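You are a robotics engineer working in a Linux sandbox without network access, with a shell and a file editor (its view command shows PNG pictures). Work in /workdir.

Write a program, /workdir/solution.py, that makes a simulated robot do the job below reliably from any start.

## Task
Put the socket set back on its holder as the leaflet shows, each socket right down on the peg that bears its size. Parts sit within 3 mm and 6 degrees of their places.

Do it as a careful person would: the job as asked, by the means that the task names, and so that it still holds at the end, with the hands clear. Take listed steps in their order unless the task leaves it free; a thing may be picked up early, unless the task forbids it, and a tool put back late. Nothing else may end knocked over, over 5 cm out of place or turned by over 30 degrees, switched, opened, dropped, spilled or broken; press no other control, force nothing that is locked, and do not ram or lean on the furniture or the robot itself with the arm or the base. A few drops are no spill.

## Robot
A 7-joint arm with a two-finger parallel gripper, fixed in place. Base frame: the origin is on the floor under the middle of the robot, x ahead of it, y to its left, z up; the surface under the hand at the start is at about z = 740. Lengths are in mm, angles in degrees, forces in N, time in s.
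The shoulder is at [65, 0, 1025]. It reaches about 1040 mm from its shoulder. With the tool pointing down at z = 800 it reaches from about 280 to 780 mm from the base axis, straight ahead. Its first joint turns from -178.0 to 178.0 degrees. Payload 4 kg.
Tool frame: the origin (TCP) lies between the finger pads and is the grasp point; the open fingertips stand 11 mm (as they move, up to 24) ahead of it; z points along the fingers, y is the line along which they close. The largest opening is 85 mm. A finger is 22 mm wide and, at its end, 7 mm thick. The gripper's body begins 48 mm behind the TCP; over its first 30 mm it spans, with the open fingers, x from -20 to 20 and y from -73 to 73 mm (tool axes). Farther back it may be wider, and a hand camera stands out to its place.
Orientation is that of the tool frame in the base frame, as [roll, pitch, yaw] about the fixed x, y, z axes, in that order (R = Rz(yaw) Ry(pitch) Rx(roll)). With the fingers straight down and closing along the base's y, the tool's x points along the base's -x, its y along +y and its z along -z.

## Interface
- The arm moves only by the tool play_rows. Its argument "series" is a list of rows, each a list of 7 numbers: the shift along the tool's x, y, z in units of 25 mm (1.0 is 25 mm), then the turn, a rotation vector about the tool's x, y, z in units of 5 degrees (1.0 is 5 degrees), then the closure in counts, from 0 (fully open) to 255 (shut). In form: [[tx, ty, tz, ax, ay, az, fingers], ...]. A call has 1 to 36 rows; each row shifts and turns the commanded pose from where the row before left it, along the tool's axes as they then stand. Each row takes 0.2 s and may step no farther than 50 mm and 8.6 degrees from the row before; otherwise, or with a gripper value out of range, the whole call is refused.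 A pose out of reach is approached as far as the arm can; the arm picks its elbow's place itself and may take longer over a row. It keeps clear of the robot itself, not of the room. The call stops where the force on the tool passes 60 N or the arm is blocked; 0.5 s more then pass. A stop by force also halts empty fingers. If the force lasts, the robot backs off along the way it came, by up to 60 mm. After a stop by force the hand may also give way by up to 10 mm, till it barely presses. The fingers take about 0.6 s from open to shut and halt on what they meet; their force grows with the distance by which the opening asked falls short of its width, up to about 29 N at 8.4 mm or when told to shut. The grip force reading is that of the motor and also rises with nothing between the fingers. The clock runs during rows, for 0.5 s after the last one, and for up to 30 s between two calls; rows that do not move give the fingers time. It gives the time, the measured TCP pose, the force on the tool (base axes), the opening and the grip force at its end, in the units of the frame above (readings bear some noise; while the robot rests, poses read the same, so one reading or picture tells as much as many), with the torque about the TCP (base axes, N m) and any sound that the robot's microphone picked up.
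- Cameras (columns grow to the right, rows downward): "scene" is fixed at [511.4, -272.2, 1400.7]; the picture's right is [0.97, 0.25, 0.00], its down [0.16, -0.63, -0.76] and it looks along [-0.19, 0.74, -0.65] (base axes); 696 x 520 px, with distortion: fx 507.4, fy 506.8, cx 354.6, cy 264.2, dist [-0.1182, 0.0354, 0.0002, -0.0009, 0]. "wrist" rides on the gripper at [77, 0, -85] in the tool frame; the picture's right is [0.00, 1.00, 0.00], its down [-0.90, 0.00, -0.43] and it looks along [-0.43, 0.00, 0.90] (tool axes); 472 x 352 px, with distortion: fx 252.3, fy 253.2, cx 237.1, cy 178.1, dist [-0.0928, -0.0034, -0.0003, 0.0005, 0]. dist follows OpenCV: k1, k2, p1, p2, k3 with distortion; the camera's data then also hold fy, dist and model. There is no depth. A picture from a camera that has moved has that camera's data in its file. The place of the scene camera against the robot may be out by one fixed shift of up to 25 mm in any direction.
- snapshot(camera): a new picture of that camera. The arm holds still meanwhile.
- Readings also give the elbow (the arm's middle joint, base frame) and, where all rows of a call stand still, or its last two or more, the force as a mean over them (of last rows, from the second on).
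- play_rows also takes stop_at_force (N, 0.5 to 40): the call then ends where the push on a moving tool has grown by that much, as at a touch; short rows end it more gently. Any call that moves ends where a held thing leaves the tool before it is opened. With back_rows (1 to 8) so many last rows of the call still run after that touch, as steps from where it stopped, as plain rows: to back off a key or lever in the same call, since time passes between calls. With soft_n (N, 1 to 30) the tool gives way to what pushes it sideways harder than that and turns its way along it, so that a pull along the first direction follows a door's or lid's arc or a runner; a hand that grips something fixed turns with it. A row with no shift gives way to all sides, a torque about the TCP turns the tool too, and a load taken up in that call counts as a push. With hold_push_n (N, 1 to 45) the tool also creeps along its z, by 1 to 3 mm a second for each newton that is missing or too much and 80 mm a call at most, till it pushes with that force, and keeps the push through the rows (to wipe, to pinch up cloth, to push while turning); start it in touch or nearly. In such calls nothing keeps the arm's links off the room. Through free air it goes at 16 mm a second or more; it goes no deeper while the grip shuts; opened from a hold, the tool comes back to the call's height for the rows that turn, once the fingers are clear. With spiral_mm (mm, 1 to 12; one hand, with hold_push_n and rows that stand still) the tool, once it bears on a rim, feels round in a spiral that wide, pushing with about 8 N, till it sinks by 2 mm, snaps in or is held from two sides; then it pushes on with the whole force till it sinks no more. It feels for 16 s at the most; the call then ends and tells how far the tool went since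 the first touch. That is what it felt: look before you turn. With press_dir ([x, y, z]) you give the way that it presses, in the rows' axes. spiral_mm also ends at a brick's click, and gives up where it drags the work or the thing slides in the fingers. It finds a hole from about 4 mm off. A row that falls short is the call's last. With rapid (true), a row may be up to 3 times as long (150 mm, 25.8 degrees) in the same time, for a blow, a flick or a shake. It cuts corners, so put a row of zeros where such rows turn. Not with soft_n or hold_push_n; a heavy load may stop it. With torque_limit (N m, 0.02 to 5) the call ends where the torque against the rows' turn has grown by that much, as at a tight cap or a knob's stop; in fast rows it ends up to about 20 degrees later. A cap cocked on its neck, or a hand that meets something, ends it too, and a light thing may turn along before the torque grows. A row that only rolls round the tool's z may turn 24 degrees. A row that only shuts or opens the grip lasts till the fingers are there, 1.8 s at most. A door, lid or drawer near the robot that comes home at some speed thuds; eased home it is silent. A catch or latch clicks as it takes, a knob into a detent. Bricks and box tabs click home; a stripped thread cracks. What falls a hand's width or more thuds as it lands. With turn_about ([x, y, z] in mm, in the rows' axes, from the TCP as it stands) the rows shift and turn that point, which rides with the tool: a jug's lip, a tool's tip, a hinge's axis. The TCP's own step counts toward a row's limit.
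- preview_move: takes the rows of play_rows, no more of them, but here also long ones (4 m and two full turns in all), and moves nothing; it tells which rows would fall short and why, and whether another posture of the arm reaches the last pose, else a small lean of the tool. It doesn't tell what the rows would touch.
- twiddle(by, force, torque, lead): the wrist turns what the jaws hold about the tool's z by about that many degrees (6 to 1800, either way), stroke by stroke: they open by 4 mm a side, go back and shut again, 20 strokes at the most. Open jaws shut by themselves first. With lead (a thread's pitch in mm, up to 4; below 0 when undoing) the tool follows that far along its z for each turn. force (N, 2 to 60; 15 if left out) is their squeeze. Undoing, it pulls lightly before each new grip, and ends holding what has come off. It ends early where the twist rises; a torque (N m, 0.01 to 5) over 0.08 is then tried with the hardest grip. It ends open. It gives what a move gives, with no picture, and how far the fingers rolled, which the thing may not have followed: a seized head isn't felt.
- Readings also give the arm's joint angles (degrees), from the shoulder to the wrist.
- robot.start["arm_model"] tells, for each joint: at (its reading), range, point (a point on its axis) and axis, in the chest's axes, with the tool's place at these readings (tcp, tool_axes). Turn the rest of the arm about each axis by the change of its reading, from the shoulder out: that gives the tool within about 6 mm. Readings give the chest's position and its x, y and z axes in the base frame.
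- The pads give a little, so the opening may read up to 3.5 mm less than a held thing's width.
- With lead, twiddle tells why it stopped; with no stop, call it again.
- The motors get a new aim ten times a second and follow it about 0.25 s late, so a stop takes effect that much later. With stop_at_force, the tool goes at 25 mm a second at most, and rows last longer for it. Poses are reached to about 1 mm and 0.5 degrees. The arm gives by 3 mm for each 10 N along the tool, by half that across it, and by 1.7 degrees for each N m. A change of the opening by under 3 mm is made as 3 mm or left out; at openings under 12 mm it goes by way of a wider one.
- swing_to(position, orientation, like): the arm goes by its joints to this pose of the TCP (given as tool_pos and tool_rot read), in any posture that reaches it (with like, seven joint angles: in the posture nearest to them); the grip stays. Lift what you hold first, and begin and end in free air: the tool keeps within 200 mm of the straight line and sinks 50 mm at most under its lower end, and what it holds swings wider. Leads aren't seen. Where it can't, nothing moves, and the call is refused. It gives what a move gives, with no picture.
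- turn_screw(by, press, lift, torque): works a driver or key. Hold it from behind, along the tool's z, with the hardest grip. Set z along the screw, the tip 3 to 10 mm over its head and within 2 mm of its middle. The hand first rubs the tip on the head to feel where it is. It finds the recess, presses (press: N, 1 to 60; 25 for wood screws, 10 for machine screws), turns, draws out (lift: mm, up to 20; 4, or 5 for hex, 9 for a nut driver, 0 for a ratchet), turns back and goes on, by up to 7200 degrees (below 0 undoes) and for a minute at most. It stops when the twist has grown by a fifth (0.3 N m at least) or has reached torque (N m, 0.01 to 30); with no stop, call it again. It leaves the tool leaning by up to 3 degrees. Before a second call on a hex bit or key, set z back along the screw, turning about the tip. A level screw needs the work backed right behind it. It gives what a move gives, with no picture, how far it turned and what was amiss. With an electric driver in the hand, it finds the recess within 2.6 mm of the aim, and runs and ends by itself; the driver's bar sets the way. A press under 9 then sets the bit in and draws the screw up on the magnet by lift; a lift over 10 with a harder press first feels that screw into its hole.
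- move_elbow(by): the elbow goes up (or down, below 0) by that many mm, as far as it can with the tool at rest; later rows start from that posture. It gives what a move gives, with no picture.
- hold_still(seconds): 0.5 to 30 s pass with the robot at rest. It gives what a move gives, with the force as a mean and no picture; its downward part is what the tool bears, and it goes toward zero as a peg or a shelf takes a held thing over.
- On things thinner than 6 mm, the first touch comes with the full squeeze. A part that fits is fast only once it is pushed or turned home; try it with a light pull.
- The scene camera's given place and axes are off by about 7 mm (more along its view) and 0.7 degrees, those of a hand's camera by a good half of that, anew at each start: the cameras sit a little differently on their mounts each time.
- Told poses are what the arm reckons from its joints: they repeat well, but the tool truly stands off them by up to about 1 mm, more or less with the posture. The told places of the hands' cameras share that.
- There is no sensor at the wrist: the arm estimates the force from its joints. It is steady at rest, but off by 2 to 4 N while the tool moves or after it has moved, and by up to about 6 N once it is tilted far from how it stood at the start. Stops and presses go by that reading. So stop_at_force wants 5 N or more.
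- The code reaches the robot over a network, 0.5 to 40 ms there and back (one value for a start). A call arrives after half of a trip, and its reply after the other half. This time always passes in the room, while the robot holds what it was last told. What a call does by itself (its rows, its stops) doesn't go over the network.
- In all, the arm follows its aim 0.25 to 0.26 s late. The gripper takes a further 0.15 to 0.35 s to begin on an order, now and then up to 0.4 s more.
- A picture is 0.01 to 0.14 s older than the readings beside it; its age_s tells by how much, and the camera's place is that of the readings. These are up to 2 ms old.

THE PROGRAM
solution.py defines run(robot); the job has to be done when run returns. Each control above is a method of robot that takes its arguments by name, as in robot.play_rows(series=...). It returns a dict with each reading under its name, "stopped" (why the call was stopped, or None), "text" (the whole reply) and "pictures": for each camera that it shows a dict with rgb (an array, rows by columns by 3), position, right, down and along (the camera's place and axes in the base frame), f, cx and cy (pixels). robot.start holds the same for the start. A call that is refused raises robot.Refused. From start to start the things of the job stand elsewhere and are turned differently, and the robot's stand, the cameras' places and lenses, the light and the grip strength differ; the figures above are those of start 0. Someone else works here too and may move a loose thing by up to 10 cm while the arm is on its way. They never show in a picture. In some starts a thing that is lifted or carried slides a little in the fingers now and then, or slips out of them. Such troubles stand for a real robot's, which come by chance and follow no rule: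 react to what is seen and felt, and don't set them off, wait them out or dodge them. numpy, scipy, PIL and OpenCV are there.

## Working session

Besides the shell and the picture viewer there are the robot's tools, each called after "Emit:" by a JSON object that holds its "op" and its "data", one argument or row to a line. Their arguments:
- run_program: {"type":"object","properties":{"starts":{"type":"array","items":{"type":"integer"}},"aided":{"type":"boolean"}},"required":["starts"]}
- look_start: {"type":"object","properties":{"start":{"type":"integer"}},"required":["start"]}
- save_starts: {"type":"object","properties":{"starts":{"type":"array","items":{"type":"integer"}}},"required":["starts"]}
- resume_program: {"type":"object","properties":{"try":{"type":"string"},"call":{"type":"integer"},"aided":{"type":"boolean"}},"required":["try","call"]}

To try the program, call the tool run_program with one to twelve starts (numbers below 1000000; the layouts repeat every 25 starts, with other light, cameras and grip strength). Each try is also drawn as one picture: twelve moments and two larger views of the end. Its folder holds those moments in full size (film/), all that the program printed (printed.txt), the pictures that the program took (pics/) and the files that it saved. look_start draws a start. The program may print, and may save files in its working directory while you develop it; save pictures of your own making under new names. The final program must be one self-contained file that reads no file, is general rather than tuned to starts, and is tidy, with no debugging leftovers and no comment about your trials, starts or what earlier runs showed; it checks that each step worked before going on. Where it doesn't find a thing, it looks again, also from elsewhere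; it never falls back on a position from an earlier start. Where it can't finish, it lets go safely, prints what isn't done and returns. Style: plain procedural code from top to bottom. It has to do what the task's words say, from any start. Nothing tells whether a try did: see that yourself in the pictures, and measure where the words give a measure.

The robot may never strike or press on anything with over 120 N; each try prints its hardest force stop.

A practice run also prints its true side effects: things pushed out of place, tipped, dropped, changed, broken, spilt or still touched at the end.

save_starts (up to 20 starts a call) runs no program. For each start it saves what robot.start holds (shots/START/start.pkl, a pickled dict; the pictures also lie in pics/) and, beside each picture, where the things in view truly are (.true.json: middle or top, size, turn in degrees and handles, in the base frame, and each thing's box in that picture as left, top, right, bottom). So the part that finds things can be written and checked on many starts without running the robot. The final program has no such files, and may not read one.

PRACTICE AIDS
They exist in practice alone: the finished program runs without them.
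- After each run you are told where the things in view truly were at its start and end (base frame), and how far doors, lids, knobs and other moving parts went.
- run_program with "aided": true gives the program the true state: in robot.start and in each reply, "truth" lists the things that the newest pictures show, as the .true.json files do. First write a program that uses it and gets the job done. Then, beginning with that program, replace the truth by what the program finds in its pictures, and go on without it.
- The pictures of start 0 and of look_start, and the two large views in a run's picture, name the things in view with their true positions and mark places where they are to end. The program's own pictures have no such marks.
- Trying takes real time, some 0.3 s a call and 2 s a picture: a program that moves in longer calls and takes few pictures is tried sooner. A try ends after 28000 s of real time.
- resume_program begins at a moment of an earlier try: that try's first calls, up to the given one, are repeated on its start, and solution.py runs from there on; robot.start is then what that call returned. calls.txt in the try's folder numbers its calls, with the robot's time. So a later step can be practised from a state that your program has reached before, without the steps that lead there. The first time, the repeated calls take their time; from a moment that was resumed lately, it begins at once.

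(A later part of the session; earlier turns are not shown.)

```bash
cd /workdir; cat src/60_grasp.py
```

```text
# ---------------------------------------------------------------- choosing grips and places

def width_at(name, along):
    """A thing's greatest diameter under a pad, at this place along its length."""
    axis = 0 if name in TOOLS else 2
    return max(2 * radius for a, b, radius in rods(name) if a[axis] - 13 < along < b[axis] + 13)


def grips(name, pose):
    """How a thing may go between the pads, best first: (point in its own frame, width, the hand's yaws)."""
    lengthwise = bearing(long_axis(name, pose)) + np.array([0, 180])
    if name in TOOLS:
        return [(np.array([x, 0, 14.0]), width_at(name, x), lengthwise) for x in TOOLS[name]["grips"]]
    kind, _, _, height, _ = PARTS[name].values()
    if stands(name, pose):
        z = {"extension": height - 35, "adaptor": 21}.get(kind, height - 13 if pose[1][2, 2] > 0 else 13)
        return [(z * UP, width_at(name, z), bearing(pose[1][:, 0]) + np.arange(0, 360, 7.5))]
    across = [(z * UP, width_at(name, z), lengthwise) for z in height * np.array([0.58, 0.75, 0.4, 0.2, 1, 0])]
    aside = unit(np.cross(UP, pose[1][:, 2])) @ pose[1] * (rods(name)[-1][2] + 4)
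    by_the_ends = [(height / 2 * UP + share * aside, height, lengthwise + 90) for share in (0, 0.5, -0.5, 1, -1)]
    return across + by_the_ends * (height < OPEN - 8)


def pinch(point, rotation, width):
    """The pose of the tool that has a point well between the ends of the pads, when these are `width` apart."""
    return point - rotation[:, 2] * (tip_ahead(width) - 11), rotation


def pose_cost(job, pose, openings, obstacles, rock=0.0, pivot=None):
    """What speaks against bringing the hand down to a pose, and rocking it a little there; inf if it can't be done.

    The margins are wider while a grip is planned than once the thing is in the hand.
    """
    slack = 2.0 if job["held"] else 0.0
    room, tilt = min(joint_room(pose), joint_room(raised(pose, 50))), yaw_and_tilt(pose[1])[1]
    if room < -slack or abs(tilt) > 71 + slack or abs(pose[1][2, 1]) > 0.1:
        return np.inf
    poses = [turned(pose, pivot, angle) for angle in (-rock, rock)] if rock else [pose]
    gap = min(clearance(job, placed(hand_points(round(opening)), each), obstacles)
              for each in poses for opening in openings)
    if gap < 1.2 - slack / 2:
        return np.inf
    return 24 / min(gap, 10) + max(0, 12 - room) / 3 + max(0, abs(posture(pose)[6]) - 80) / 20 + abs(tilt) / 16


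def tried_before(job, tool):
    """How often the hand has gone for a thing in much this pose."""
    return sum(np.linalg.norm(tool[0] - other[0]) < 10 and np.trace(tool[1].T @ other[1]) > 2.85
               for other in job["tried"])


def grasps(job, name, tilt, purpose):
    """The ways to take a thing where it is with the hand at a tilt, as (cost, tool pose, width, opening).

    A thin part that is to be laid down is taken with the corners of the pads, so that it meets the bench first.
    """
    pose, obstacles, options = job["places"][name], posts(job, name), []
    own = np.array(posts_of(name, pose), np.float32)
    aside = np.sign(tilt) * max(0.0, 17 - PARTS[name]["width"] / 2) if purpose == "lie" and stands(name, pose) else 0
    for rank, (point, width, yaws) in enumerate(grips(name, pose)):
        palm = hand_points(round(width))
        palm = palm[palm[:, 2] < -45]
        for yaw in yaws:
            rotation = hand(yaw, tilt)
            between_pads = placed(point, pose) - at_height(aside * heading(yaw), 0)
            for penalty, margin, lift in ((0, 7, 0), (3, 4, 0), (4, 6, 3), (6, 4, 3), (9, 2.5, 4.5), (9, 5, 6.5)):
                tool = pinch(between_pads + lift * UP, rotation, width)
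                opening = min(width + 2 * margin, OPEN)
                cost = pose_cost(job, tool, (opening, width), obstacles)
                if cost < np.inf and clearance(job, placed(palm, tool), own) > 2:
                    options.append((cost + penalty + 1.5 * rank + 8 * tried_before(job, tool), tool, width, opening))
                if cost < 8 or joint_room(tool) < 0:
                    break
    return sorted(options, key=lambda option: option[0])


def home(job, name, turn=0):
    """The pose in which a thing sits right on the holder."""
    place = TOOLS[name]["home"] if name in TOOLS else PEGS[PARTS[name]["peg"]]
    return at_height(from_frame(job["holder"], place), PLATE), rot_z(job["holder"][2] + turn)


def free_spots(job, name, near):
    """A few places on the open bench, well within reach and away from its edges, with the most room round them."""
    places, obstacles = job["bench"]["grid"][::5, ::5].reshape(-1, 2), posts(job, name)
    places = places[(inset(job, places) > 35) & (inset(job, places, "whole") > 65)]
    room = np.min([inset(job, places) + 25, inset(job, places, "whole") - 25, room_at(places, obstacles)], 0)
    worth = (np.minimum(room, 100) - np.maximum(abs(np.linalg.norm(places - SHOULDER[:2], axis=1) - 510) - 70, 0) / 2
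             - np.linalg.norm(places - near[:2], axis=1) / 20)
    spots = []
    for place in places[np.argsort(-worth)]:
        if len(spots) < 8 and all(np.linalg.norm(place - spot) > 55 for spot in spots):
            spots.append(place)
    return spots


def goals(job, name, grip, purpose, spots):
    """Where a thing that is held at `grip` may go: to its "home", or to "stand" or "lie" on one of the spots."""
    if purpose == "home":
        return [home(job, name, turn) for turn in range(0, 90 if name in TOOLS else 360, 90)]
    x, y, z = long_axis(name, grip)
    if abs(y) > 0.5:
        tilt = 0
    else:
        tilt = wrap(90 - bearing([x, -z])) if purpose == "stand" else wrap(-bearing([x, -z]) - 15, 180) + 15
    poses = []
    for spot, turn in itertools.product(spots, range(-120, 121, 30)):
        rotation = hand(outwards(spot) + turn, tilt) @ grip[1]
        level = resting(name, spot, TABLE, 0, 90 * (purpose == "lie" and name in PARTS))
        pose = middle_of(name, level) - middle_of(name, (0, rotation)), rotation
        if (purpose == "lie" or rotation[2, 2] > 0.99) and inset(job, placed(body_points(name), pose)).min() > 15:
            poses.append(pose)
    return poses


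def plan_turning(job, name, pose, obstacles):
    """(cost, tool poses) for gripping the drive of the ratchet on its side and tipping it up over its head's edge."""
    back, face, radius = rods(name)[0]
    drive, edge = unit(at_height(pose[1][:2, 2], 0)), at_height(placed(back, pose)[:2], TABLE)
    swept = np.concatenate([placed(body_points(name), pose) - by * drive for by in (0, 30)])
    best = np.inf, None
    if inset(job, swept).min() < 1 or room_at(swept, obstacles).min() < 5:
        return best
    turns = Rotation.from_rotvec(np.linspace(0, 70, 19)[:, None] * np.cross(drive, UP), degrees=True).as_matrix()
    for lean, side in itertools.product((0, 12, 24), (1, -1)):
        point = edge + (face[2] + 3 + 11 * heading(lean).sum()) * drive + radius * UP
        tool = pinch(point, hand(bearing(side * drive), -side * lean), SQUARE)
        arc = [tool] + [(edge + turn @ (tool[0] - edge) + 1.5 * UP, turn @ tool[1]) for turn in turns]
        cost = np.mean([pose_cost(job, each, (SQUARE + 14,), obstacles) + 15 * (posture(each)[5] < 15)
                        for each in (arc[0], arc[10], arc[-1])])
        if cost < best[0]:
            best = cost, arc
    return best


def righting_cost(job, name, pose, obstacles):
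    """What speaks against taking a lying part with the fingers leaning towards its foot, as standing it up needs."""
    point, width, (to_top, to_foot) = grips(name, pose)[0]
    return min(pose_cost(job, pinch(placed(point, pose) + 10 * UP, rotation, width), (width + 14,), obstacles)
               for rotation in (hand(to_foot, 42), hand(to_top, -42)))


def best_goal(job, name, grip, width, purpose, spots=()):
    """(cost, goal) for the best of a held thing's goals; the cost is inf if the hand can bring it to none."""
    best, obstacles = (np.inf, None), posts(job, name)
    rock = 5 * (purpose == "home" and name in PARTS)
    for goal in goals(job, name, grip, purpose, spots):
        cost = pose_cost(job, composed(goal, inverse(grip)), (width + 7,), obstacles, rock, goal[0])
        if purpose != "home" and cost < best[0]:
            body = placed(body_points(name), goal)
            gap = np.minimum(room_at(body, obstacles), inset(job, body) + 25).min()
            cost += 200 / min(gap, 80) - 2.5 if gap > 15 else np.inf
        if purpose == "lie" and name in PARTS and cost < best[0]:
            cost += righting_cost(job, name, goal, obstacles) / 2
        if job["held"] and on_its_side(name, goal) and cost < best[0]:
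            cost += min(plan_turning(job, name, goal, obstacles)[0], 50)
        if cost < best[0]:
            best = cost, goal
    return best


def plan_grasp(job, name, purpose):
    """The best (tool pose, width, opening) for taking a thing so that the purpose can be served, or None."""
    best, best_cost, spots = None, np.inf, free_spots(job, name, job["places"][name][0])
    for tilt in (0, 5, 10, -10, 15, 20, -20, 28, -28, 35, -35, 42, 55, 62):
        for cost, tool, width, opening in grasps(job, name, tilt, purpose)[:48]:
            if cost + 2.4 >= best_cost:
                break
            cost += best_goal(job, name, composed(inverse(tool), job["places"][name]), width, purpose, spots)[0]
            if cost < best_cost:
                best, best_cost = (tool, width, opening), cost
        if best_cost < 6.5 + abs(tilt) / 8:
            break
    return best


def press_opening(job, name):
    """The opening at which both fingertips bear on a thing: shut, but spread onto the rim of a wide hexagon."""
    return PARTS[name]["width"] - 16 if stands(name, job["places"][name]) and PARTS[name]["drive"] > 16 else SHUT


def press_pose(job, name, point, stroke=0 * UP):
    """The best pose in which the fingertips bear on a point of a thing and can go on by a stroke, or None."""
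    opening, obstacles, options = press_opening(job, name), posts(job, name), []
    for turn, tilt in itertools.product(range(-180, 180, 15), (0, 5, 10, 20, 30)):
        rotation = hand(yaw_and_tilt(job["aim"][1])[0] + turn, tilt)
        tool = point - rotation[:, 2] * tip_ahead(opening) + 11 * heading(tilt)[1] * UP, rotation
        cost = max(pose_cost(job, (tool[0] + share * stroke, rotation), (opening,), obstacles) for share in (0, 1))
        options.append((cost + abs(turn) / 30 + tilt, tool))
    cost, tool = min(options, key=lambda option: option[0])
    return tool if cost < np.inf else None


def shifted_cost(job, name, shift):
    """The cost of the best grasp on a thing once it has slid by a shift; inf if there is none, or if it can't."""
    pose, obstacles = job["places"][name], posts(job, name)
    body = placed(body_points(name), pose)
    body = body[body[:, 2] > body[:, 2].min() + 4]
    gaps = [clearance(job, body + share * shift, obstacles) for share in np.linspace(0, 1, 7)]
    if min(gaps) < min(gaps[0], 1) - 1:
        return np.inf
    then = dict(job, places={**job["places"], name: (pose[0] + shift, pose[1])})
    return min((option[0] for tilt in (0, 20, -20, 35, -35) for option in grasps(then, name, tilt, "stand")),
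               default=np.inf)


def plan_nudge(job, name):
    """The tool pose and the stroke with which a fingertip draws a hemmed-in thing towards where it can be taken.

    A round thing rolls under the finger and goes half as far, so strokes across it are kept short.
    """
    pose = job["places"][name]
    middle = middle_of(name, pose)[:2]
    x, y, _, top = min(posts_of(name, pose), key=lambda post: np.linalg.norm(post[:2] - middle) - post[3] / 9)
    along = rot_z(bearing(long_axis(name, pose)))
    for far in (8, 16, 28, 45):
        shifts = at_height(far * heading(np.arange(0, 360, 45)), 0)
        costs = [shifted_cost(job, name, along @ shift) for shift in shifts]
        for shift in shifts[np.argsort(costs)[:np.isfinite(costs).sum()]]:
            rolled = shift * [0, name != "ratchet" and not stands(name, pose), 0]
            share = min(1.3, 8 / max(abs(rolled[1]), 1))
            stroke = along @ (shift + rolled) * share
            for back in (0.5, 0.2):
                tool = press_pose(job, name, [x, y, top] - along @ rolled * share * back, stroke)
                if tool is not None:
                    return tool, stroke
    return None


# ---------------------------------------------------------------- taking and carrying things

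def holding(job):
    return abs(job["reading"]["opening"] - job["width"] + 0.5) < 3.5


def let_go(job, opening):
    set_fingers(job, min(opening, OPEN))
    job["held"] = None
    back_off(job, 45)


def seen_in_hand(job):
    """Where the hand's camera shows the top of the held part: how far, across its sight, from where it should be."""
    name, view, tool = job["held"], snapshot(job), tool_pose(job)
    pose = start = composed(tool, job["grip"])
    across = np.cross(tool[1][:, 1], unit(top_of(name, pose) - view["position"]))
    for scale in (1, 0.15):
        pose, _ = search([view], name, pose, [9 * scale * shift_along(across), 5 * scale * SPIN,
                                              (0.5 + scale) * shift_along(tool[1][:, 1])], (19, 3, 5))
    return (pose[0] - start[0]) @ across


def take(job, name, tool, width, opening):
    """Grips a thing at a planned pose. Tells whether it is in the hand."""
    pose = job["places"][name]
    job["tried"].append(tool)
    above = max(top for _, _, _, top in posts_of(name, pose)) - tool[0][2] + 45
    if not travel(job, raised(tool, above), opening):
        back_off(job)
        return False
    if not still_there(job, [snapshot(job)], name):
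        return False
    if not move(job, tool, step=10, stop_at_force=12):
        back_off(job)
        return False
    set_fingers(job, SHUT)
    if abs(job["reading"]["opening"] - width + 0.5) > (3.5 if name in TOOLS or stands(name, pose) else 6):
        let_go(job, opening)
        return False
    job.update(held=name, grip=composed(inverse(tool_pose(job)), pose), width=job["reading"]["opening"] + 0.5,
               spots=free_spots(job, name, pose[0]))
    del job["places"][name]
    return True


def nudge(job, name):
    """Draws a thing a little way out from among others with a fingertip. Tells whether there was a way to try."""
    plan = plan_nudge(job, name)
    if plan is None:
        return False
    tool, stroke = plan
    if travel(job, raised(tool, 30), press_opening(job, name)):
        if move(job, raised(tool, 6), step=5, stop_at_force=8) and bear_down(job, tool, 5, beyond=9) > -8:
            start = job["aim"]
            play(job, [start] * 3 + line(start, (start[0] + stroke, start[1]), 2.5), hold_push_n=7)
            job["aim"] = tool_pose(job)
            job["places"][name] = job["places"][name][0] + stroke / 2, job["places"][name][1]
    back_off(job, 45)
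    return True


def turn_up(job, name):
    """Tips the ratchet from its side onto its back. Tells whether there was a way to try."""
    _, arc = plan_turning(job, name, job["places"][name], posts(job, name))
    if arc is not None and take(job, name, arc[0], SQUARE, SQUARE + 14):
        follow(job, through(arc, 3))
        job["places"][name] = composed(tool_pose(job), job["grip"])
        let_go(job, SQUARE + 14)
    return arc is not None


def kept(job):
    """Tells whether the thing is still in the hand. If it has slipped out, it is looked for once it lies still."""
    if holding(job):
        return True
    job["held"] = None
    job["reading"] = job["robot"].hold_still(seconds=3)
    take_stock(job, tool_pose(job)[0])
    return False


def carry(job, goal, above):
    """Brings the held thing over a goal. Tells whether it came there."""
    for _ in range(2):
        arrived = haul(job, raised(composed(goal, inverse(job["grip"])), above))
        if not kept(job) or arrived:
            return job["held"] is not None
        back_off(job, 40)
    return False
```

```bash
cd /workdir; cat src/70_place.py src/90_run.py; sed -n 125,200p src/50_motion.py
```

```text
# ---------------------------------------------------------------- setting things down

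def set_down(job, purpose):
    """Stands or lays the held thing on a free spot of the bench, or else puts it back where it was taken."""
    name = job["held"]
    places = (best_goal(job, name, job["grip"], job["width"], purpose, job["spots"])[1],
              composed(job["tried"][-1], job["grip"]))
    goal = next((place for place in places if place is not None and job["held"] and carry(job, place, 20)), None)
    if not job["held"]:
        return
    tool = raised(job["aim"], TABLE - job["aim"][0][2]) if goal is None else composed(goal, inverse(job["grip"]))
    move(job, raised(tool, 5), step=5, stop_at_force=7)
    bear_down(job, tool, 5, beyond=12)
    if kept(job):
        let_go(job, job["width"] + 14)
        if goal is None:
            take_stock(job, tool[0])
        else:
            job["places"][name] = goal


def push_home(job, name):
    """Presses a part right down on its peg with the fingertips. Tells whether its top then is as low as it should."""
    opening, tool = press_opening(job, name), press_pose(job, name, top_of(name, job["places"][name]))
    high = np.inf
    if tool is not None and travel(job, raised(tool, 22), opening) and move(job, raised(tool, 8), step=8):
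        for force, steer in ((24, 0.6), (32, 0.0), (40, 0.0)):
            high = bear_down(job, tool, force, steer=steer, beyond=4)
            if high < 0.7:
                break
    back_off(job, 40)
    return -3.5 < high < 1.2


def put_on_peg(job, name):
    """Works the held part onto its peg and pushes it home. Tells whether it sits right.

    The square in a socket can lie in three ways under its hexagon, so the other two are tried when it won't go on.
    """
    seen = seen_in_hand(job)
    for turn, force in ((0, 15), (60, 15), (60, 15), (60, 22)) if is_socket(name) else ((0, 15), (0, 22)):
        job["grip"] = composed(job["grip"], (0 * UP, rot_z(turn)))
        _, goal = best_goal(job, name, job["grip"], job["width"], "home")
        if goal is None:
            continue
        if not carry(job, goal, PEG_HEIGHT + 8) or abs(seen_in_hand(job) - seen) > 2.5:
            return False
        tool = composed(goal, inverse(job["grip"]))
        move(job, raised(tool, PEG_HEIGHT + 2), step=6)
        left = bear_down(job, tool, force, goal[0])
        if not kept(job):
            return False
        if left < 6:
            job["places"][name] = goal
            let_go(job, job["width"] + 7)
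            return push_home(job, name)
        back_off(job, PEG_HEIGHT + 8 - left)
    return False


def put_in_cradle(job, name):
    """Lays the held tool in its cradle, feeling to and fro where an end catches, and lets go once it is down."""
    goal = home(job, name)
    if not carry(job, goal, CRADLE_HEIGHT + 16):
        return
    for shift in (0, 1.3, -1.3, 2.6, -2.6):
        tool = composed((goal[0] + shift * long_axis(name, goal), goal[1]), inverse(job["grip"]))
        move(job, raised(tool, CRADLE_HEIGHT + 2), step=8)
        left = bear_down(job, tool, 8)
        if not kept(job):
            return
        if left < 3:
            job["places"][name] = goal
            let_go(job, job["width"] + 7)
            return


# ---------------------------------------------------------------- the job

def purposes(name, pose):
    """What may be done next with a thing, best first."""
    if name in TOOLS:
        return ("lie",) if on_its_side(name, pose) else ("home", "lie")
    if stands(name, pose):
        return ("home", "stand") if pose[1][2, 2] > 0 else ("lie",)
    return "stand", "lie"


def sits_right(job, name):
    """Tells whether a thing that has just been measured is in its place; a part on its peg is pressed to make sure."""
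    pose, goal = job["places"][name], home(job, name)
    off = pose[0] - goal[0]
    if name in TOOLS:
        return np.linalg.norm(off) < 2.4 and np.trace(pose[1].T @ goal[1]) > 2.997
    if pose[1][2, 2] < 0.9 or np.hypot(*off[:2]) > 2.5 or off[2] > 6.5:
        return False
    job["places"][name] = goal
    if push_home(job, name):
        return True
    job["places"][name] = pose
    return False


def put_back(job, name):
    """Brings a thing to its place, by way of a free spot where it has to be turned up or taken anew."""
    for _ in range(16):
        if not inspect(job, name):
            return False
        if sits_right(job, name):
            return True
        if on_its_side(name, job["places"][name]) and turn_up(job, name):
            continue
        plans = ((purpose, plan_grasp(job, name, purpose)) for purpose in purposes(name, job["places"][name]))
        purpose, plan = next(((purpose, plan) for purpose, plan in plans if plan), (None, None))
        if plan is None and not nudge(job, name):
            return False
        if plan is None or not take(job, name, *plan):
            continue
        if purpose == "home":
            if name in TOOLS:
                put_in_cradle(job, name)
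            elif put_on_peg(job, name):
                return True
            purpose = "lie" if name in TOOLS else "stand"
        if job["held"]:
            set_down(job, purpose)
    return False


def check_holder(job):
    """Looks over the holder, and counts what no longer shows in its place as not done."""
    views = [view_from_above(job, place, 300)
             for place in ((30, -150), (30, 0), (150, 0), (270, 0), (270, -150), (150, -110))]
    job["done"] = {name for name in job["done"] if still_there(job, views, name)}


def run(robot):
    job = dict(robot=robot, reading=robot.start, opening=OPEN, mount=np.zeros(6), places={}, clutter=[], done=set(),
               held=None, tried=[], scans=0, bar=FOUND)
    job["aim"] = tool_pose(job)
    if survey(job):
        for _ in range(3):
            for name in ORDER:
                if name not in job["done"] and put_back(job, name):
                    job["done"].add(name)
            check_holder(job)
            if len(job["done"]) == len(ORDER):
                print("The socket set is back on its holder.")
                return
    else:
        print("The holder could not be found.")
    print("Not done:", ", ".join(name for name in ORDER if name not in job["done"]))

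    The way across is made by the joints, which keeps the elbow up and the wrist away from its stops.
    """
    up, down = route(job, goal, opening)
    if (len(up) > 1 or opening != job["opening"]) and not follow(job, through(up, 38) or up, opening):
        return False
    if not all(swing(job, joints) for joints in joint_steps(joints_now(job), posture(down[-1]), 50)):
        return False
    return len(down) == 1 or follow(job, through(down[::-1], 38))


def cheapest_path(places, hazard):
    """The rows and columns of the path through a grid of places, from the middle of its first row to the middle of its
    last, that gathers the least hazard."""
    cells = np.arange(hazard.size).reshape(hazard.shape)
    a, b = np.concatenate([np.reshape(pair, (2, -1)) for pair in (
        (cells[:-1], cells[1:]), (cells[:, :-1], cells[:, 1:]),
        (cells[:-1, :-1], cells[1:, 1:]), (cells[:-1, 1:], cells[1:, :-1]))], 1)
    places = places.reshape(-1, 3)
    cost = (np.linalg.norm(places[a] - places[b], axis=1) + 1) * np.maximum(hazard.flat[a], hazard.flat[b])
    first, last = cells[[0, -1], cells.shape[1] // 2]
    _, towards_last = dijkstra(csr_matrix((cost, (a, b)), (cells.size,) * 2), False, last, return_predecessors=True)
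    path = [first]
    while path[-1] != last:
        path.append(towards_last[path[-1]])
    return np.unravel_index(path, hazard.shape)


def low_way(job, goal, margin):
    """Poses that take the held thing from above where it is to above a goal, and a posture near each.

    What falls from a height bounces and rolls, so the way keeps low, goes round things rather than over them and
    stays away from the bench's edges.
    """
    start, lowest, obstacles = job["aim"], headroom(job, margin), posts(job)
    body = placed(body_points(job["held"]), job["grip"])
    points = np.concatenate([hand_points(round(job["width"])), body])
    sweep = [start, *map(pose_of, joint_steps(joints_now(job), posture(goal), 10))]
    postures = np.linspace(joints_now(job), posture(goal), 3 + len(through(sweep, CARRY_STEP)))
    direct = [start, *map(pose_of, postures[1:-1]), goal]
    aside = CARRY_STEP * np.arange(-18, 19)[:, None] * heading(bearing(goal[0] - start[0]) + 90)
    places, hazard = [], []
    for position, rotation in direct:
        row, offsets = position[:2] + aside, points @ rotation.T
        levels = (np.maximum(read_map(job, lowest, row[:, None] + offsets[:, :2]), TABLE) - offsets[:, 2]).max(1)
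        places.append(at_height(row, levels))
        drop = levels + (body @ rotation[2]).min() - floor_at(job, row)
        hazard.append(1 + np.clip(drop / 8 - 2.5, 0, None) ** 1.5 + on_plate(job, row)
                      + np.clip(1.5 - room_at(row, obstacles[obstacles[:, 3] > TABLE + 37]) / 50, 0, None)
                      + np.clip(5 - inset(job, row, "whole") / 20, 0, None)
                      + 30 * np.array([joint_room((place, rotation)) < -2 for place in places[-1]]))
    rows, columns = cheapest_path(np.array(places), np.array(hazard))
    path = np.array(places)[rows, columns]
    path[:, 2] = maximum_filter1d(path[:, 2], 3)
    return [within_reach((place, direct[row][1])) for place, row in zip(path, rows)], postures[rows]


def haul(job, goal):
    """Carries the held thing steadily to a pose of the tool. Tells whether it came there.

    A hand that leans far goes by its joints, since rows would wind up its wrist. That is less exact, and a long tool
    may droop, so both are given a wider margin.
    """
    leaning = max(job["aim"][1][2, 2], goal[1][2, 2]) > -0.93
    way, postures = low_way(job, goal, 18 if leaning or job["held"] in TOOLS else 8)
    up, down = (column(pose, max(0.0, above[0][2] - pose[0][2])) for pose, above in ((job["aim"], way[0]),
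                                                                                     (goal, way[-1])))
    if not leaning:
        return follow(job, through(up + way[1:-1] + down[::-1], 1.5 * CARRY_STEP))
    stops = [*map(posture_near, way[2:-2:2], postures[2:-2:2]), posture(down[-1])]
    return (follow(job, through(up, 1.5 * CARRY_STEP)) and all(swing(job, stop) for stop in stops)
            and follow(job, through(down[::-1], 1.5 * CARRY_STEP)))


def back_off(job, by=70.0):
    """Goes straight up, as far as the arm can of that."""
```

```bash
cd /workdir; cat src/35_shapes.py; grep -n "def settle_lying" -A28 src/36_find.py; cat dev/ed.py dev/build.sh dev/ev.sh dev/resume.py dev/toolstress.py
```

```text
# ---------------------------------------------------------------- the things' shapes, laid over pictures

@functools.cache
def rods(name, whole=True):
    """A thing as round rods in its own frame, which begins at the middle of its foot: (end, other end, radius).

    Unless `whole`, the square that stands out on top of some parts is left off.
    """
    if name in TOOLS:
        return [(np.array(a, float), np.array(b, float), radius) for a, b, radius in TOOLS[name]["rods"]]
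    kind, _, width, height, drive = PARTS[name].values()
    steps = {"extension": [(26, width / 2), (height - 14, 8)], "adaptor": [(24, width / 2), (29, 8.5)]}.get(
        kind, [(height, width / 2)])
    if whole and steps[-1][0] < height:
        steps.append((height, 0.62 * drive))
    return [(np.array([0.0, 0, low]), np.array([0.0, 0, high]), radius)
            for (low, _), (high, radius) in zip([(0, 0)] + steps, steps)]


def is_socket(name):
    return name in PARTS and PARTS[name]["kind"] in ("deep", "short", "plug")


def is_stubby(name):
    """Tells whether a thing looks about square from the side."""
    return name in PARTS and PARTS[name]["height"] < 1.5 * PARTS[name]["width"] + 1


def stands(name, pose):
    """Tells whether a thing is a part that stands on one of its ends."""
    return name in PARTS and abs(pose[1][2, 2]) > 0.9


def on_its_side(name, pose):
    """Tells whether a thing is a tool that has rolled over."""
    return name in TOOLS and pose[1][2, 2] < 0.5


def long_axis(name, pose):
    return pose[1][:, 0 if name in TOOLS else 2]


def middle_of(name, pose):
    return pose[0] + pose[1][:, 2] * (13 if name in TOOLS else PARTS[name]["height"] / 2)


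def top_of(name, pose):
    """The middle of a standing part's upper end; for other things their middle."""
    return middle_of(name, pose) + [0, 0, PARTS[name]["height"] / 2 if stands(name, pose) else 0]


def resting(name, place, floor, yaw, tip=0):
    """The pose of a thing on a level floor with its middle over a place. A part may be tipped by 90 or 180 degrees;
    a lying extension sags onto the end of its shank."""
    if tip == 90 and PARTS[name]["kind"] == "extension":
        (_, knee, thick), (_, end, thin) = rods(name, False)
        tip += bearing([end[2] - knee[2], thick - thin])
    rotation = rot_z(yaw) @ rot_y(tip)
    return (at_height(place - middle_of(name, (0, rotation))[:2], floor - (body_points(name) @ rotation[2]).min()),
            rotation)


def unit(vectors):
    return vectors / np.maximum(np.linalg.norm(vectors, axis=-1, keepdims=True), 1e-9)


def round_contour(shape, eye):
    """Points and directions along the edges of rods that show from an eye; all in the rods' frame."""
    points, directions = [], []
    for a, b, radius in shape:
        axis = unit(b - a)
        across = np.cross(axis, eye - a)
        side = unit(across + [0, 1e-6, 0])
        normals = heading(np.linspace(0, 360, int(radius * 1.6) + 8, endpoint=False)) @ [side, np.cross(axis, side)]
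        for end, facing in ((a, -axis), (b, axis)):
            shows = (facing @ (eye - end) > 0) | (normals @ (eye - end) > radius)
            points.append(end + radius * normals[shows])
            directions.append(np.cross(axis, normals[shows]))
        count = int(np.linalg.norm(b - a) * np.linalg.norm(across) / np.linalg.norm(eye - a) / 4)
        if count and np.linalg.norm(across) > 1.2 * radius:
            lean = radius / np.linalg.norm(across)
            for way in (-1, 1):
                offset = radius * (way * side * np.sqrt(1 - lean ** 2) + lean * np.cross(side, axis))
                points.append(np.linspace(a, b, count + 2)[1:-1] + offset)
                directions.append(np.tile(axis, (count, 1)))
    points, directions = np.concatenate(points), np.concatenate(directions)
    rays = points + np.array([2, 5, 9, 14, 20, 30, 45, 70])[:, None, None] * unit(eye - points)
    hidden = np.zeros(len(points), bool)
    for a, b, radius in shape:
        along = (rays - a) @ unit(b - a)
        within = np.linalg.norm(np.cross(rays - a, unit(b - a)), axis=2) < radius - 0.5
        hidden |= (within & (along > 0.2) & (along < np.linalg.norm(b - a) - 0.2)).any(0)
    return points[~hidden], directions[~hidden]


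def polygon(sides, width, height, per_side=6):
    """Points and directions along a level hexagon (a corner on x) or square (a side across x)."""
    normals = heading(np.repeat(90 + 360 / sides * np.arange(sides), per_side))
    directions = normals @ [[0, 1], [-1, 0]]
    along = np.tile(np.linspace(-0.8, 0.8, per_side), sides)[:, None] * np.tan(np.pi / sides)
    return at_height(width / 2 * (normals + along * directions), height), at_height(directions, 0)


def end_contour(name, top):
    """The hexagon or the square at the top of a part, or the square at its foot."""
    if top:
        return polygon(6 if is_socket(name) else 4, PARTS[name]["drive"], PARTS[name]["height"])
    return polygon(4, SQUARE, 0)


def edge_strength(view, points, directions):
    """How clearly the picture has an edge at each point that runs in its direction; NaN where it shows none of it."""
    pixels = project(view, points)
    dx, dy = np.moveaxis(unit(project(view, points + directions) - pixels), -1, 0)
    edges = pick(view["edges"], pixels)
    return edges[..., 0] * (dy * dy - dx * dx) - edges[..., 1] * 2 * dx * dy


def match(views, name, pose, trials):
    """How well the edges in the views follow a thing's contour, for each trial.

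    A trial changes the pose by a shift and a turn (base axes) and spins the hexagon or square alone.
    """
    turns = Rotation.from_rotvec(trials[:, 3:6], degrees=True).as_matrix() @ pose[1]
    spins = turns @ Rotation.from_euler("z", trials[:, 6:], degrees=True).as_matrix()
    positions = (pose[0] + trials[:, :3])[:, None]
    standing = stands(name, pose)
    total, count = np.zeros((2, 1 + standing, len(trials)))
    for view in views:
        contours = [(*round_contour(rods(name, not standing), (view["position"] - pose[0]) @ pose[1]), turns)]
        if standing:
            contours.append((*end_contour(name, pose[1][2, 2] > 0), spins))
        for i, (points, directions, rotations) in enumerate(contours):
            strength = edge_strength(view, points @ rotations.mT + positions, directions @ rotations.mT)
            total[i] += np.nansum(strength, 1)
            count[i] += np.isfinite(strength).sum(1)
    return np.exp(np.log(np.maximum(total / (count + 4) + 0.1, 0.02)).mean(0)) - 0.1


def changed(pose, trial):
    return pose[0] + trial[:3], Rotation.from_rotvec(trial[3:6], degrees=True).as_matrix() @ pose[1] @ rot_z(trial[6])


def shift_along(direction):
    return np.pad(direction, (0, 4))


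def turn_about(pose, pivot, axis):
    """The trial that turns a pose by a degree about an axis through a point."""
    return np.r_[np.radians(np.cross(axis, pose[0] - pivot)), axis, 0]


def search(views, name, pose, moves, steps):
    """The best pose on a grid, and its match: each of the moves is tried in so many steps, from -1 to 1 times."""
    shares = np.array(list(itertools.product(*(np.linspace(-1, 1, n) for n in np.broadcast_to(steps, len(moves))))))
    trials = shares @ np.array(moves, float)
    scores = match(views, name, pose, trials)
    return changed(pose, trials[scores.argmax()]), scores.max()
204:def settle_lying(job, views, name, place, yaw, reach):
205-    """The pose and the match of a thing that lies near a place: flat, unless the plate or its pegs prop it up."""
206-    pose, score = fit_lying(views, name, resting(name, place, floor_at(job, place), yaw, 90 * (name in PARTS)), reach)
207-    if on_plate(job, placed(body_points(name), pose)).any():
208-        propped, propped_score = fit_lying(views, name, raised(pose, 4), 4, 7)
209-        body = placed(body_points(name), propped)
210-        if (floor_at(job, body) - body[:, 2]).max() < 3 and propped_score > 1.1 * score:
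211-            pose, score = propped, propped_score
212-    if name in TOOLS:
213-        return pose, score
214-    points, weights = placed(section(name)[0], pose), section(name)[1]
215-    filled = metal_share(job, views, points) @ weights
216-    return pose, (score + filled) * 0.46 * finish_agrees(job, views, name, points[weights > 0])
217-
218-
219-def standing_parts(job, views, name, grid, edges, tips):
220-    """(pose, match) for each place where the edges hint at a part standing, tipped by one of `tips`."""
221-    kind, _, width, height, drive = PARTS[name].values()
222-    rings = {"extension": [(height, 6.8), (25, 10.8), (25, 8)], "adaptor": [(height, 5.3), (25, 11.3)]}.get(
223-        kind, [(height, width / 2), (height, 0.525 * drive)])
224-    for tip in tips:
225-        strength = np.mean([ring_strength(edges(z), radius) for z, radius in rings], 0)
226-        for spot in peaks(strength, grid, 14 if kind == "extension" else 9):
227-            pose = resting(name, spot, floor_at(job, spot), 0, tip)
228-            showing = views_of(views, top_of(name, pose), 6)
229-            if len(showing) > 1:
230-                yield fit_standing(job, showing, name, pose, 2.4)
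231-        rings = [(height, width / 2), (height, 7.2)]
232-
def sub(p,a,b):
    p='/workdir/src/'+p; s=open(p).read(); assert s.count(a)==1,(p,s.count(a),a[:60]); open(p,'w').write(s.replace(a,b))
def cut(p,start,end,new):
    p='/workdir/src/'+p; s=open(p).read(); i=s.index(start); j=s.index(end,i) if end else len(s); open(p,'w').write(s[:i]+new+s[j:])
#!/bin/bash
cd /workdir
if [ "$1" = final ]; then cat src/*.py > solution.py; else (cat src/*.py dev/common.py $1; echo "_HOOKS=r'''"; cat dev/hooks.txt; echo "'''"; cat dev/debug.py) > solution.py; fi
python -c "import ast;ast.parse(open('solution.py').read())" && (python -m pyflakes solution.py 2>/dev/null; wc -l solution.py)
#!/bin/bash
for r in "$@"; do echo "--- $r"; grep "INJECT\|FIND\|CALL\|REFUSED\|FAILED\|NUDGE\|NONE\|put_back.*False\|set_down\|take False\|push_home.*False\|not done \[.\+\]\|bear_down [12][52] left \([6-9]\|[1-9][0-9]\)" runs/$r/log.txt | grep -v "haul HAUL\|left the tool.* 8[0-9][0-9]\.0\] open [1-9]" | sed 's/\.0\([], ]\)/\1/g; s/ socket//g; s/ mm extension/ext/g; s/, /,/g; s/the commanded pose is now the measured one//; s/the force on the tool changed by as much as was asked.*tool got/TOUCH/; s/stopped in row//; s/the held thing left the tool/LEFT/; s/play_rows//; s/swing_to it found no way there.*//' | cut -c1-${W:-110}; done

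def restore(robot,run,call):
    import pickle
    d=pickle.load(open(f'/workdir/runs/{run}/meta.pkl','rb')); m=[m for m in d['meta'] if m['call']<=call][-1]
    job=dict(d['job'],bar=FOUND,robot=robot,reading=robot.start,places=m['places'],done=m['done'],held=m['held'],grip=m['grip'])
    job['aim']=tool_pose(job); job['opening']=SHUT if job['held'] else robot.start['opening']; _J['job']=job
    return job

import random as _random
_D=dict(armed=False,n={},rng=None,p=0.4)
_haul0,_play0=haul,play
def haul(job,goal):
    if _D['rng'] is None: _D['rng']=_random.Random(int(abs(job['holder'][0])*10)+_SEED)
    name=job['held']; first=_D['n'].get(name,0)==0; _D['n'][name]=_D['n'].get(name,0)+1
    _D['armed']=first and _D['rng'].random()<_D['p']
    r=_haul0(job,goal); _D['armed']=False
    return r
def play(job,poses,**o):
    if not(_D['armed'] and len(poses)>5): return _play0(job,poses,**o)
    _D['armed']=False; k=_D['rng'].randrange(1,len(poses)-2)
    closure=float(np.clip(round((OPEN-job['width']-8)*3),0,255))
    rows=[[*map(float,s/25),*map(float,t/5),255.0 if i<k else closure] for i,(s,t) in enumerate(map(difference,[job['aim']]+poses,poses[:k+4]))]
    job['robot'].play_rows(series=rows)
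    job['reading']=job['robot'].play_rows(series=[[0,0,0,0,0,0,255.0]]); job['aim']=tool_pose(job)
    log('INJECT',job['held'],'at uv',_f(into_frame(job['holder'],job['aim'][0]),0),'z',round(job['aim'][0][2]))
    return False
_SEED=0

def tip_over(job,way):
    pose=job['places']['ratchet']; obstacles=posts(job,'ratchet'); opts=[]
    for s in (way,-way):
        d=pose[1][:,1]*s; head=placed(np.array([-110,0,0.]),pose); edge=at_height((head+16.5*d)[:2],TABLE)
        turns=Rotation.from_rotvec(np.linspace(0,80,19)[:,None]*np.cross(UP,d),degrees=True).as_matrix()
        for lean in (25,35,45):
            for side in (1,-1):
                tool=pinch(at_height(head[:2],TABLE+22+11*heading(lean).sum()),hand(bearing(side*d),side*lean),SQUARE)
                arc=[tool]+[(edge+t@(tool[0]-edge)+1.5*UP,t@tool[1]) for t in turns]
                opts.append((np.mean([pose_cost(job,e,(27,),obstacles) for e in (arc[0],arc[10],arc[-1])])+20*(s!=way),arc))
    c,arc=min(opts,key=lambda o:o[0]); log('SABOTAGE cost',c)
    if c<np.inf and take(job,'ratchet',arc[0],SQUARE,SQUARE+14):
        follow(job,through(arc,3)); job['places']['ratchet']=composed(tool_pose(job),job['grip']); let_go(job,SQUARE+14)
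def lay_out(job,name):
    inspect(job,name); plan=plan_grasp(job,name,'lie')
    if plan and take(job,name,*plan): set_down(job,'lie')

_D['p']=1.0
_haul1=haul
def haul(job,goal):
    if job['held'] not in TOOLS: _D['n'][job['held']]=1
    return _haul1(job,goal)
_real=run
def run(robot):
    _real(robot); job=_J['job']
    if len(job['done'])<len(ORDER): return
    for k in range(2):
        for name in TOOLS:
            log('CALL ROUND',k,name)
            job['done'].discard(name); job['tried']=[]; lay_out(job,name); _D['n'][name]=0
            if not put_back(job,name): return
            job['done'].add(name)
    log('CALL ALL ROUNDS DONE')
```

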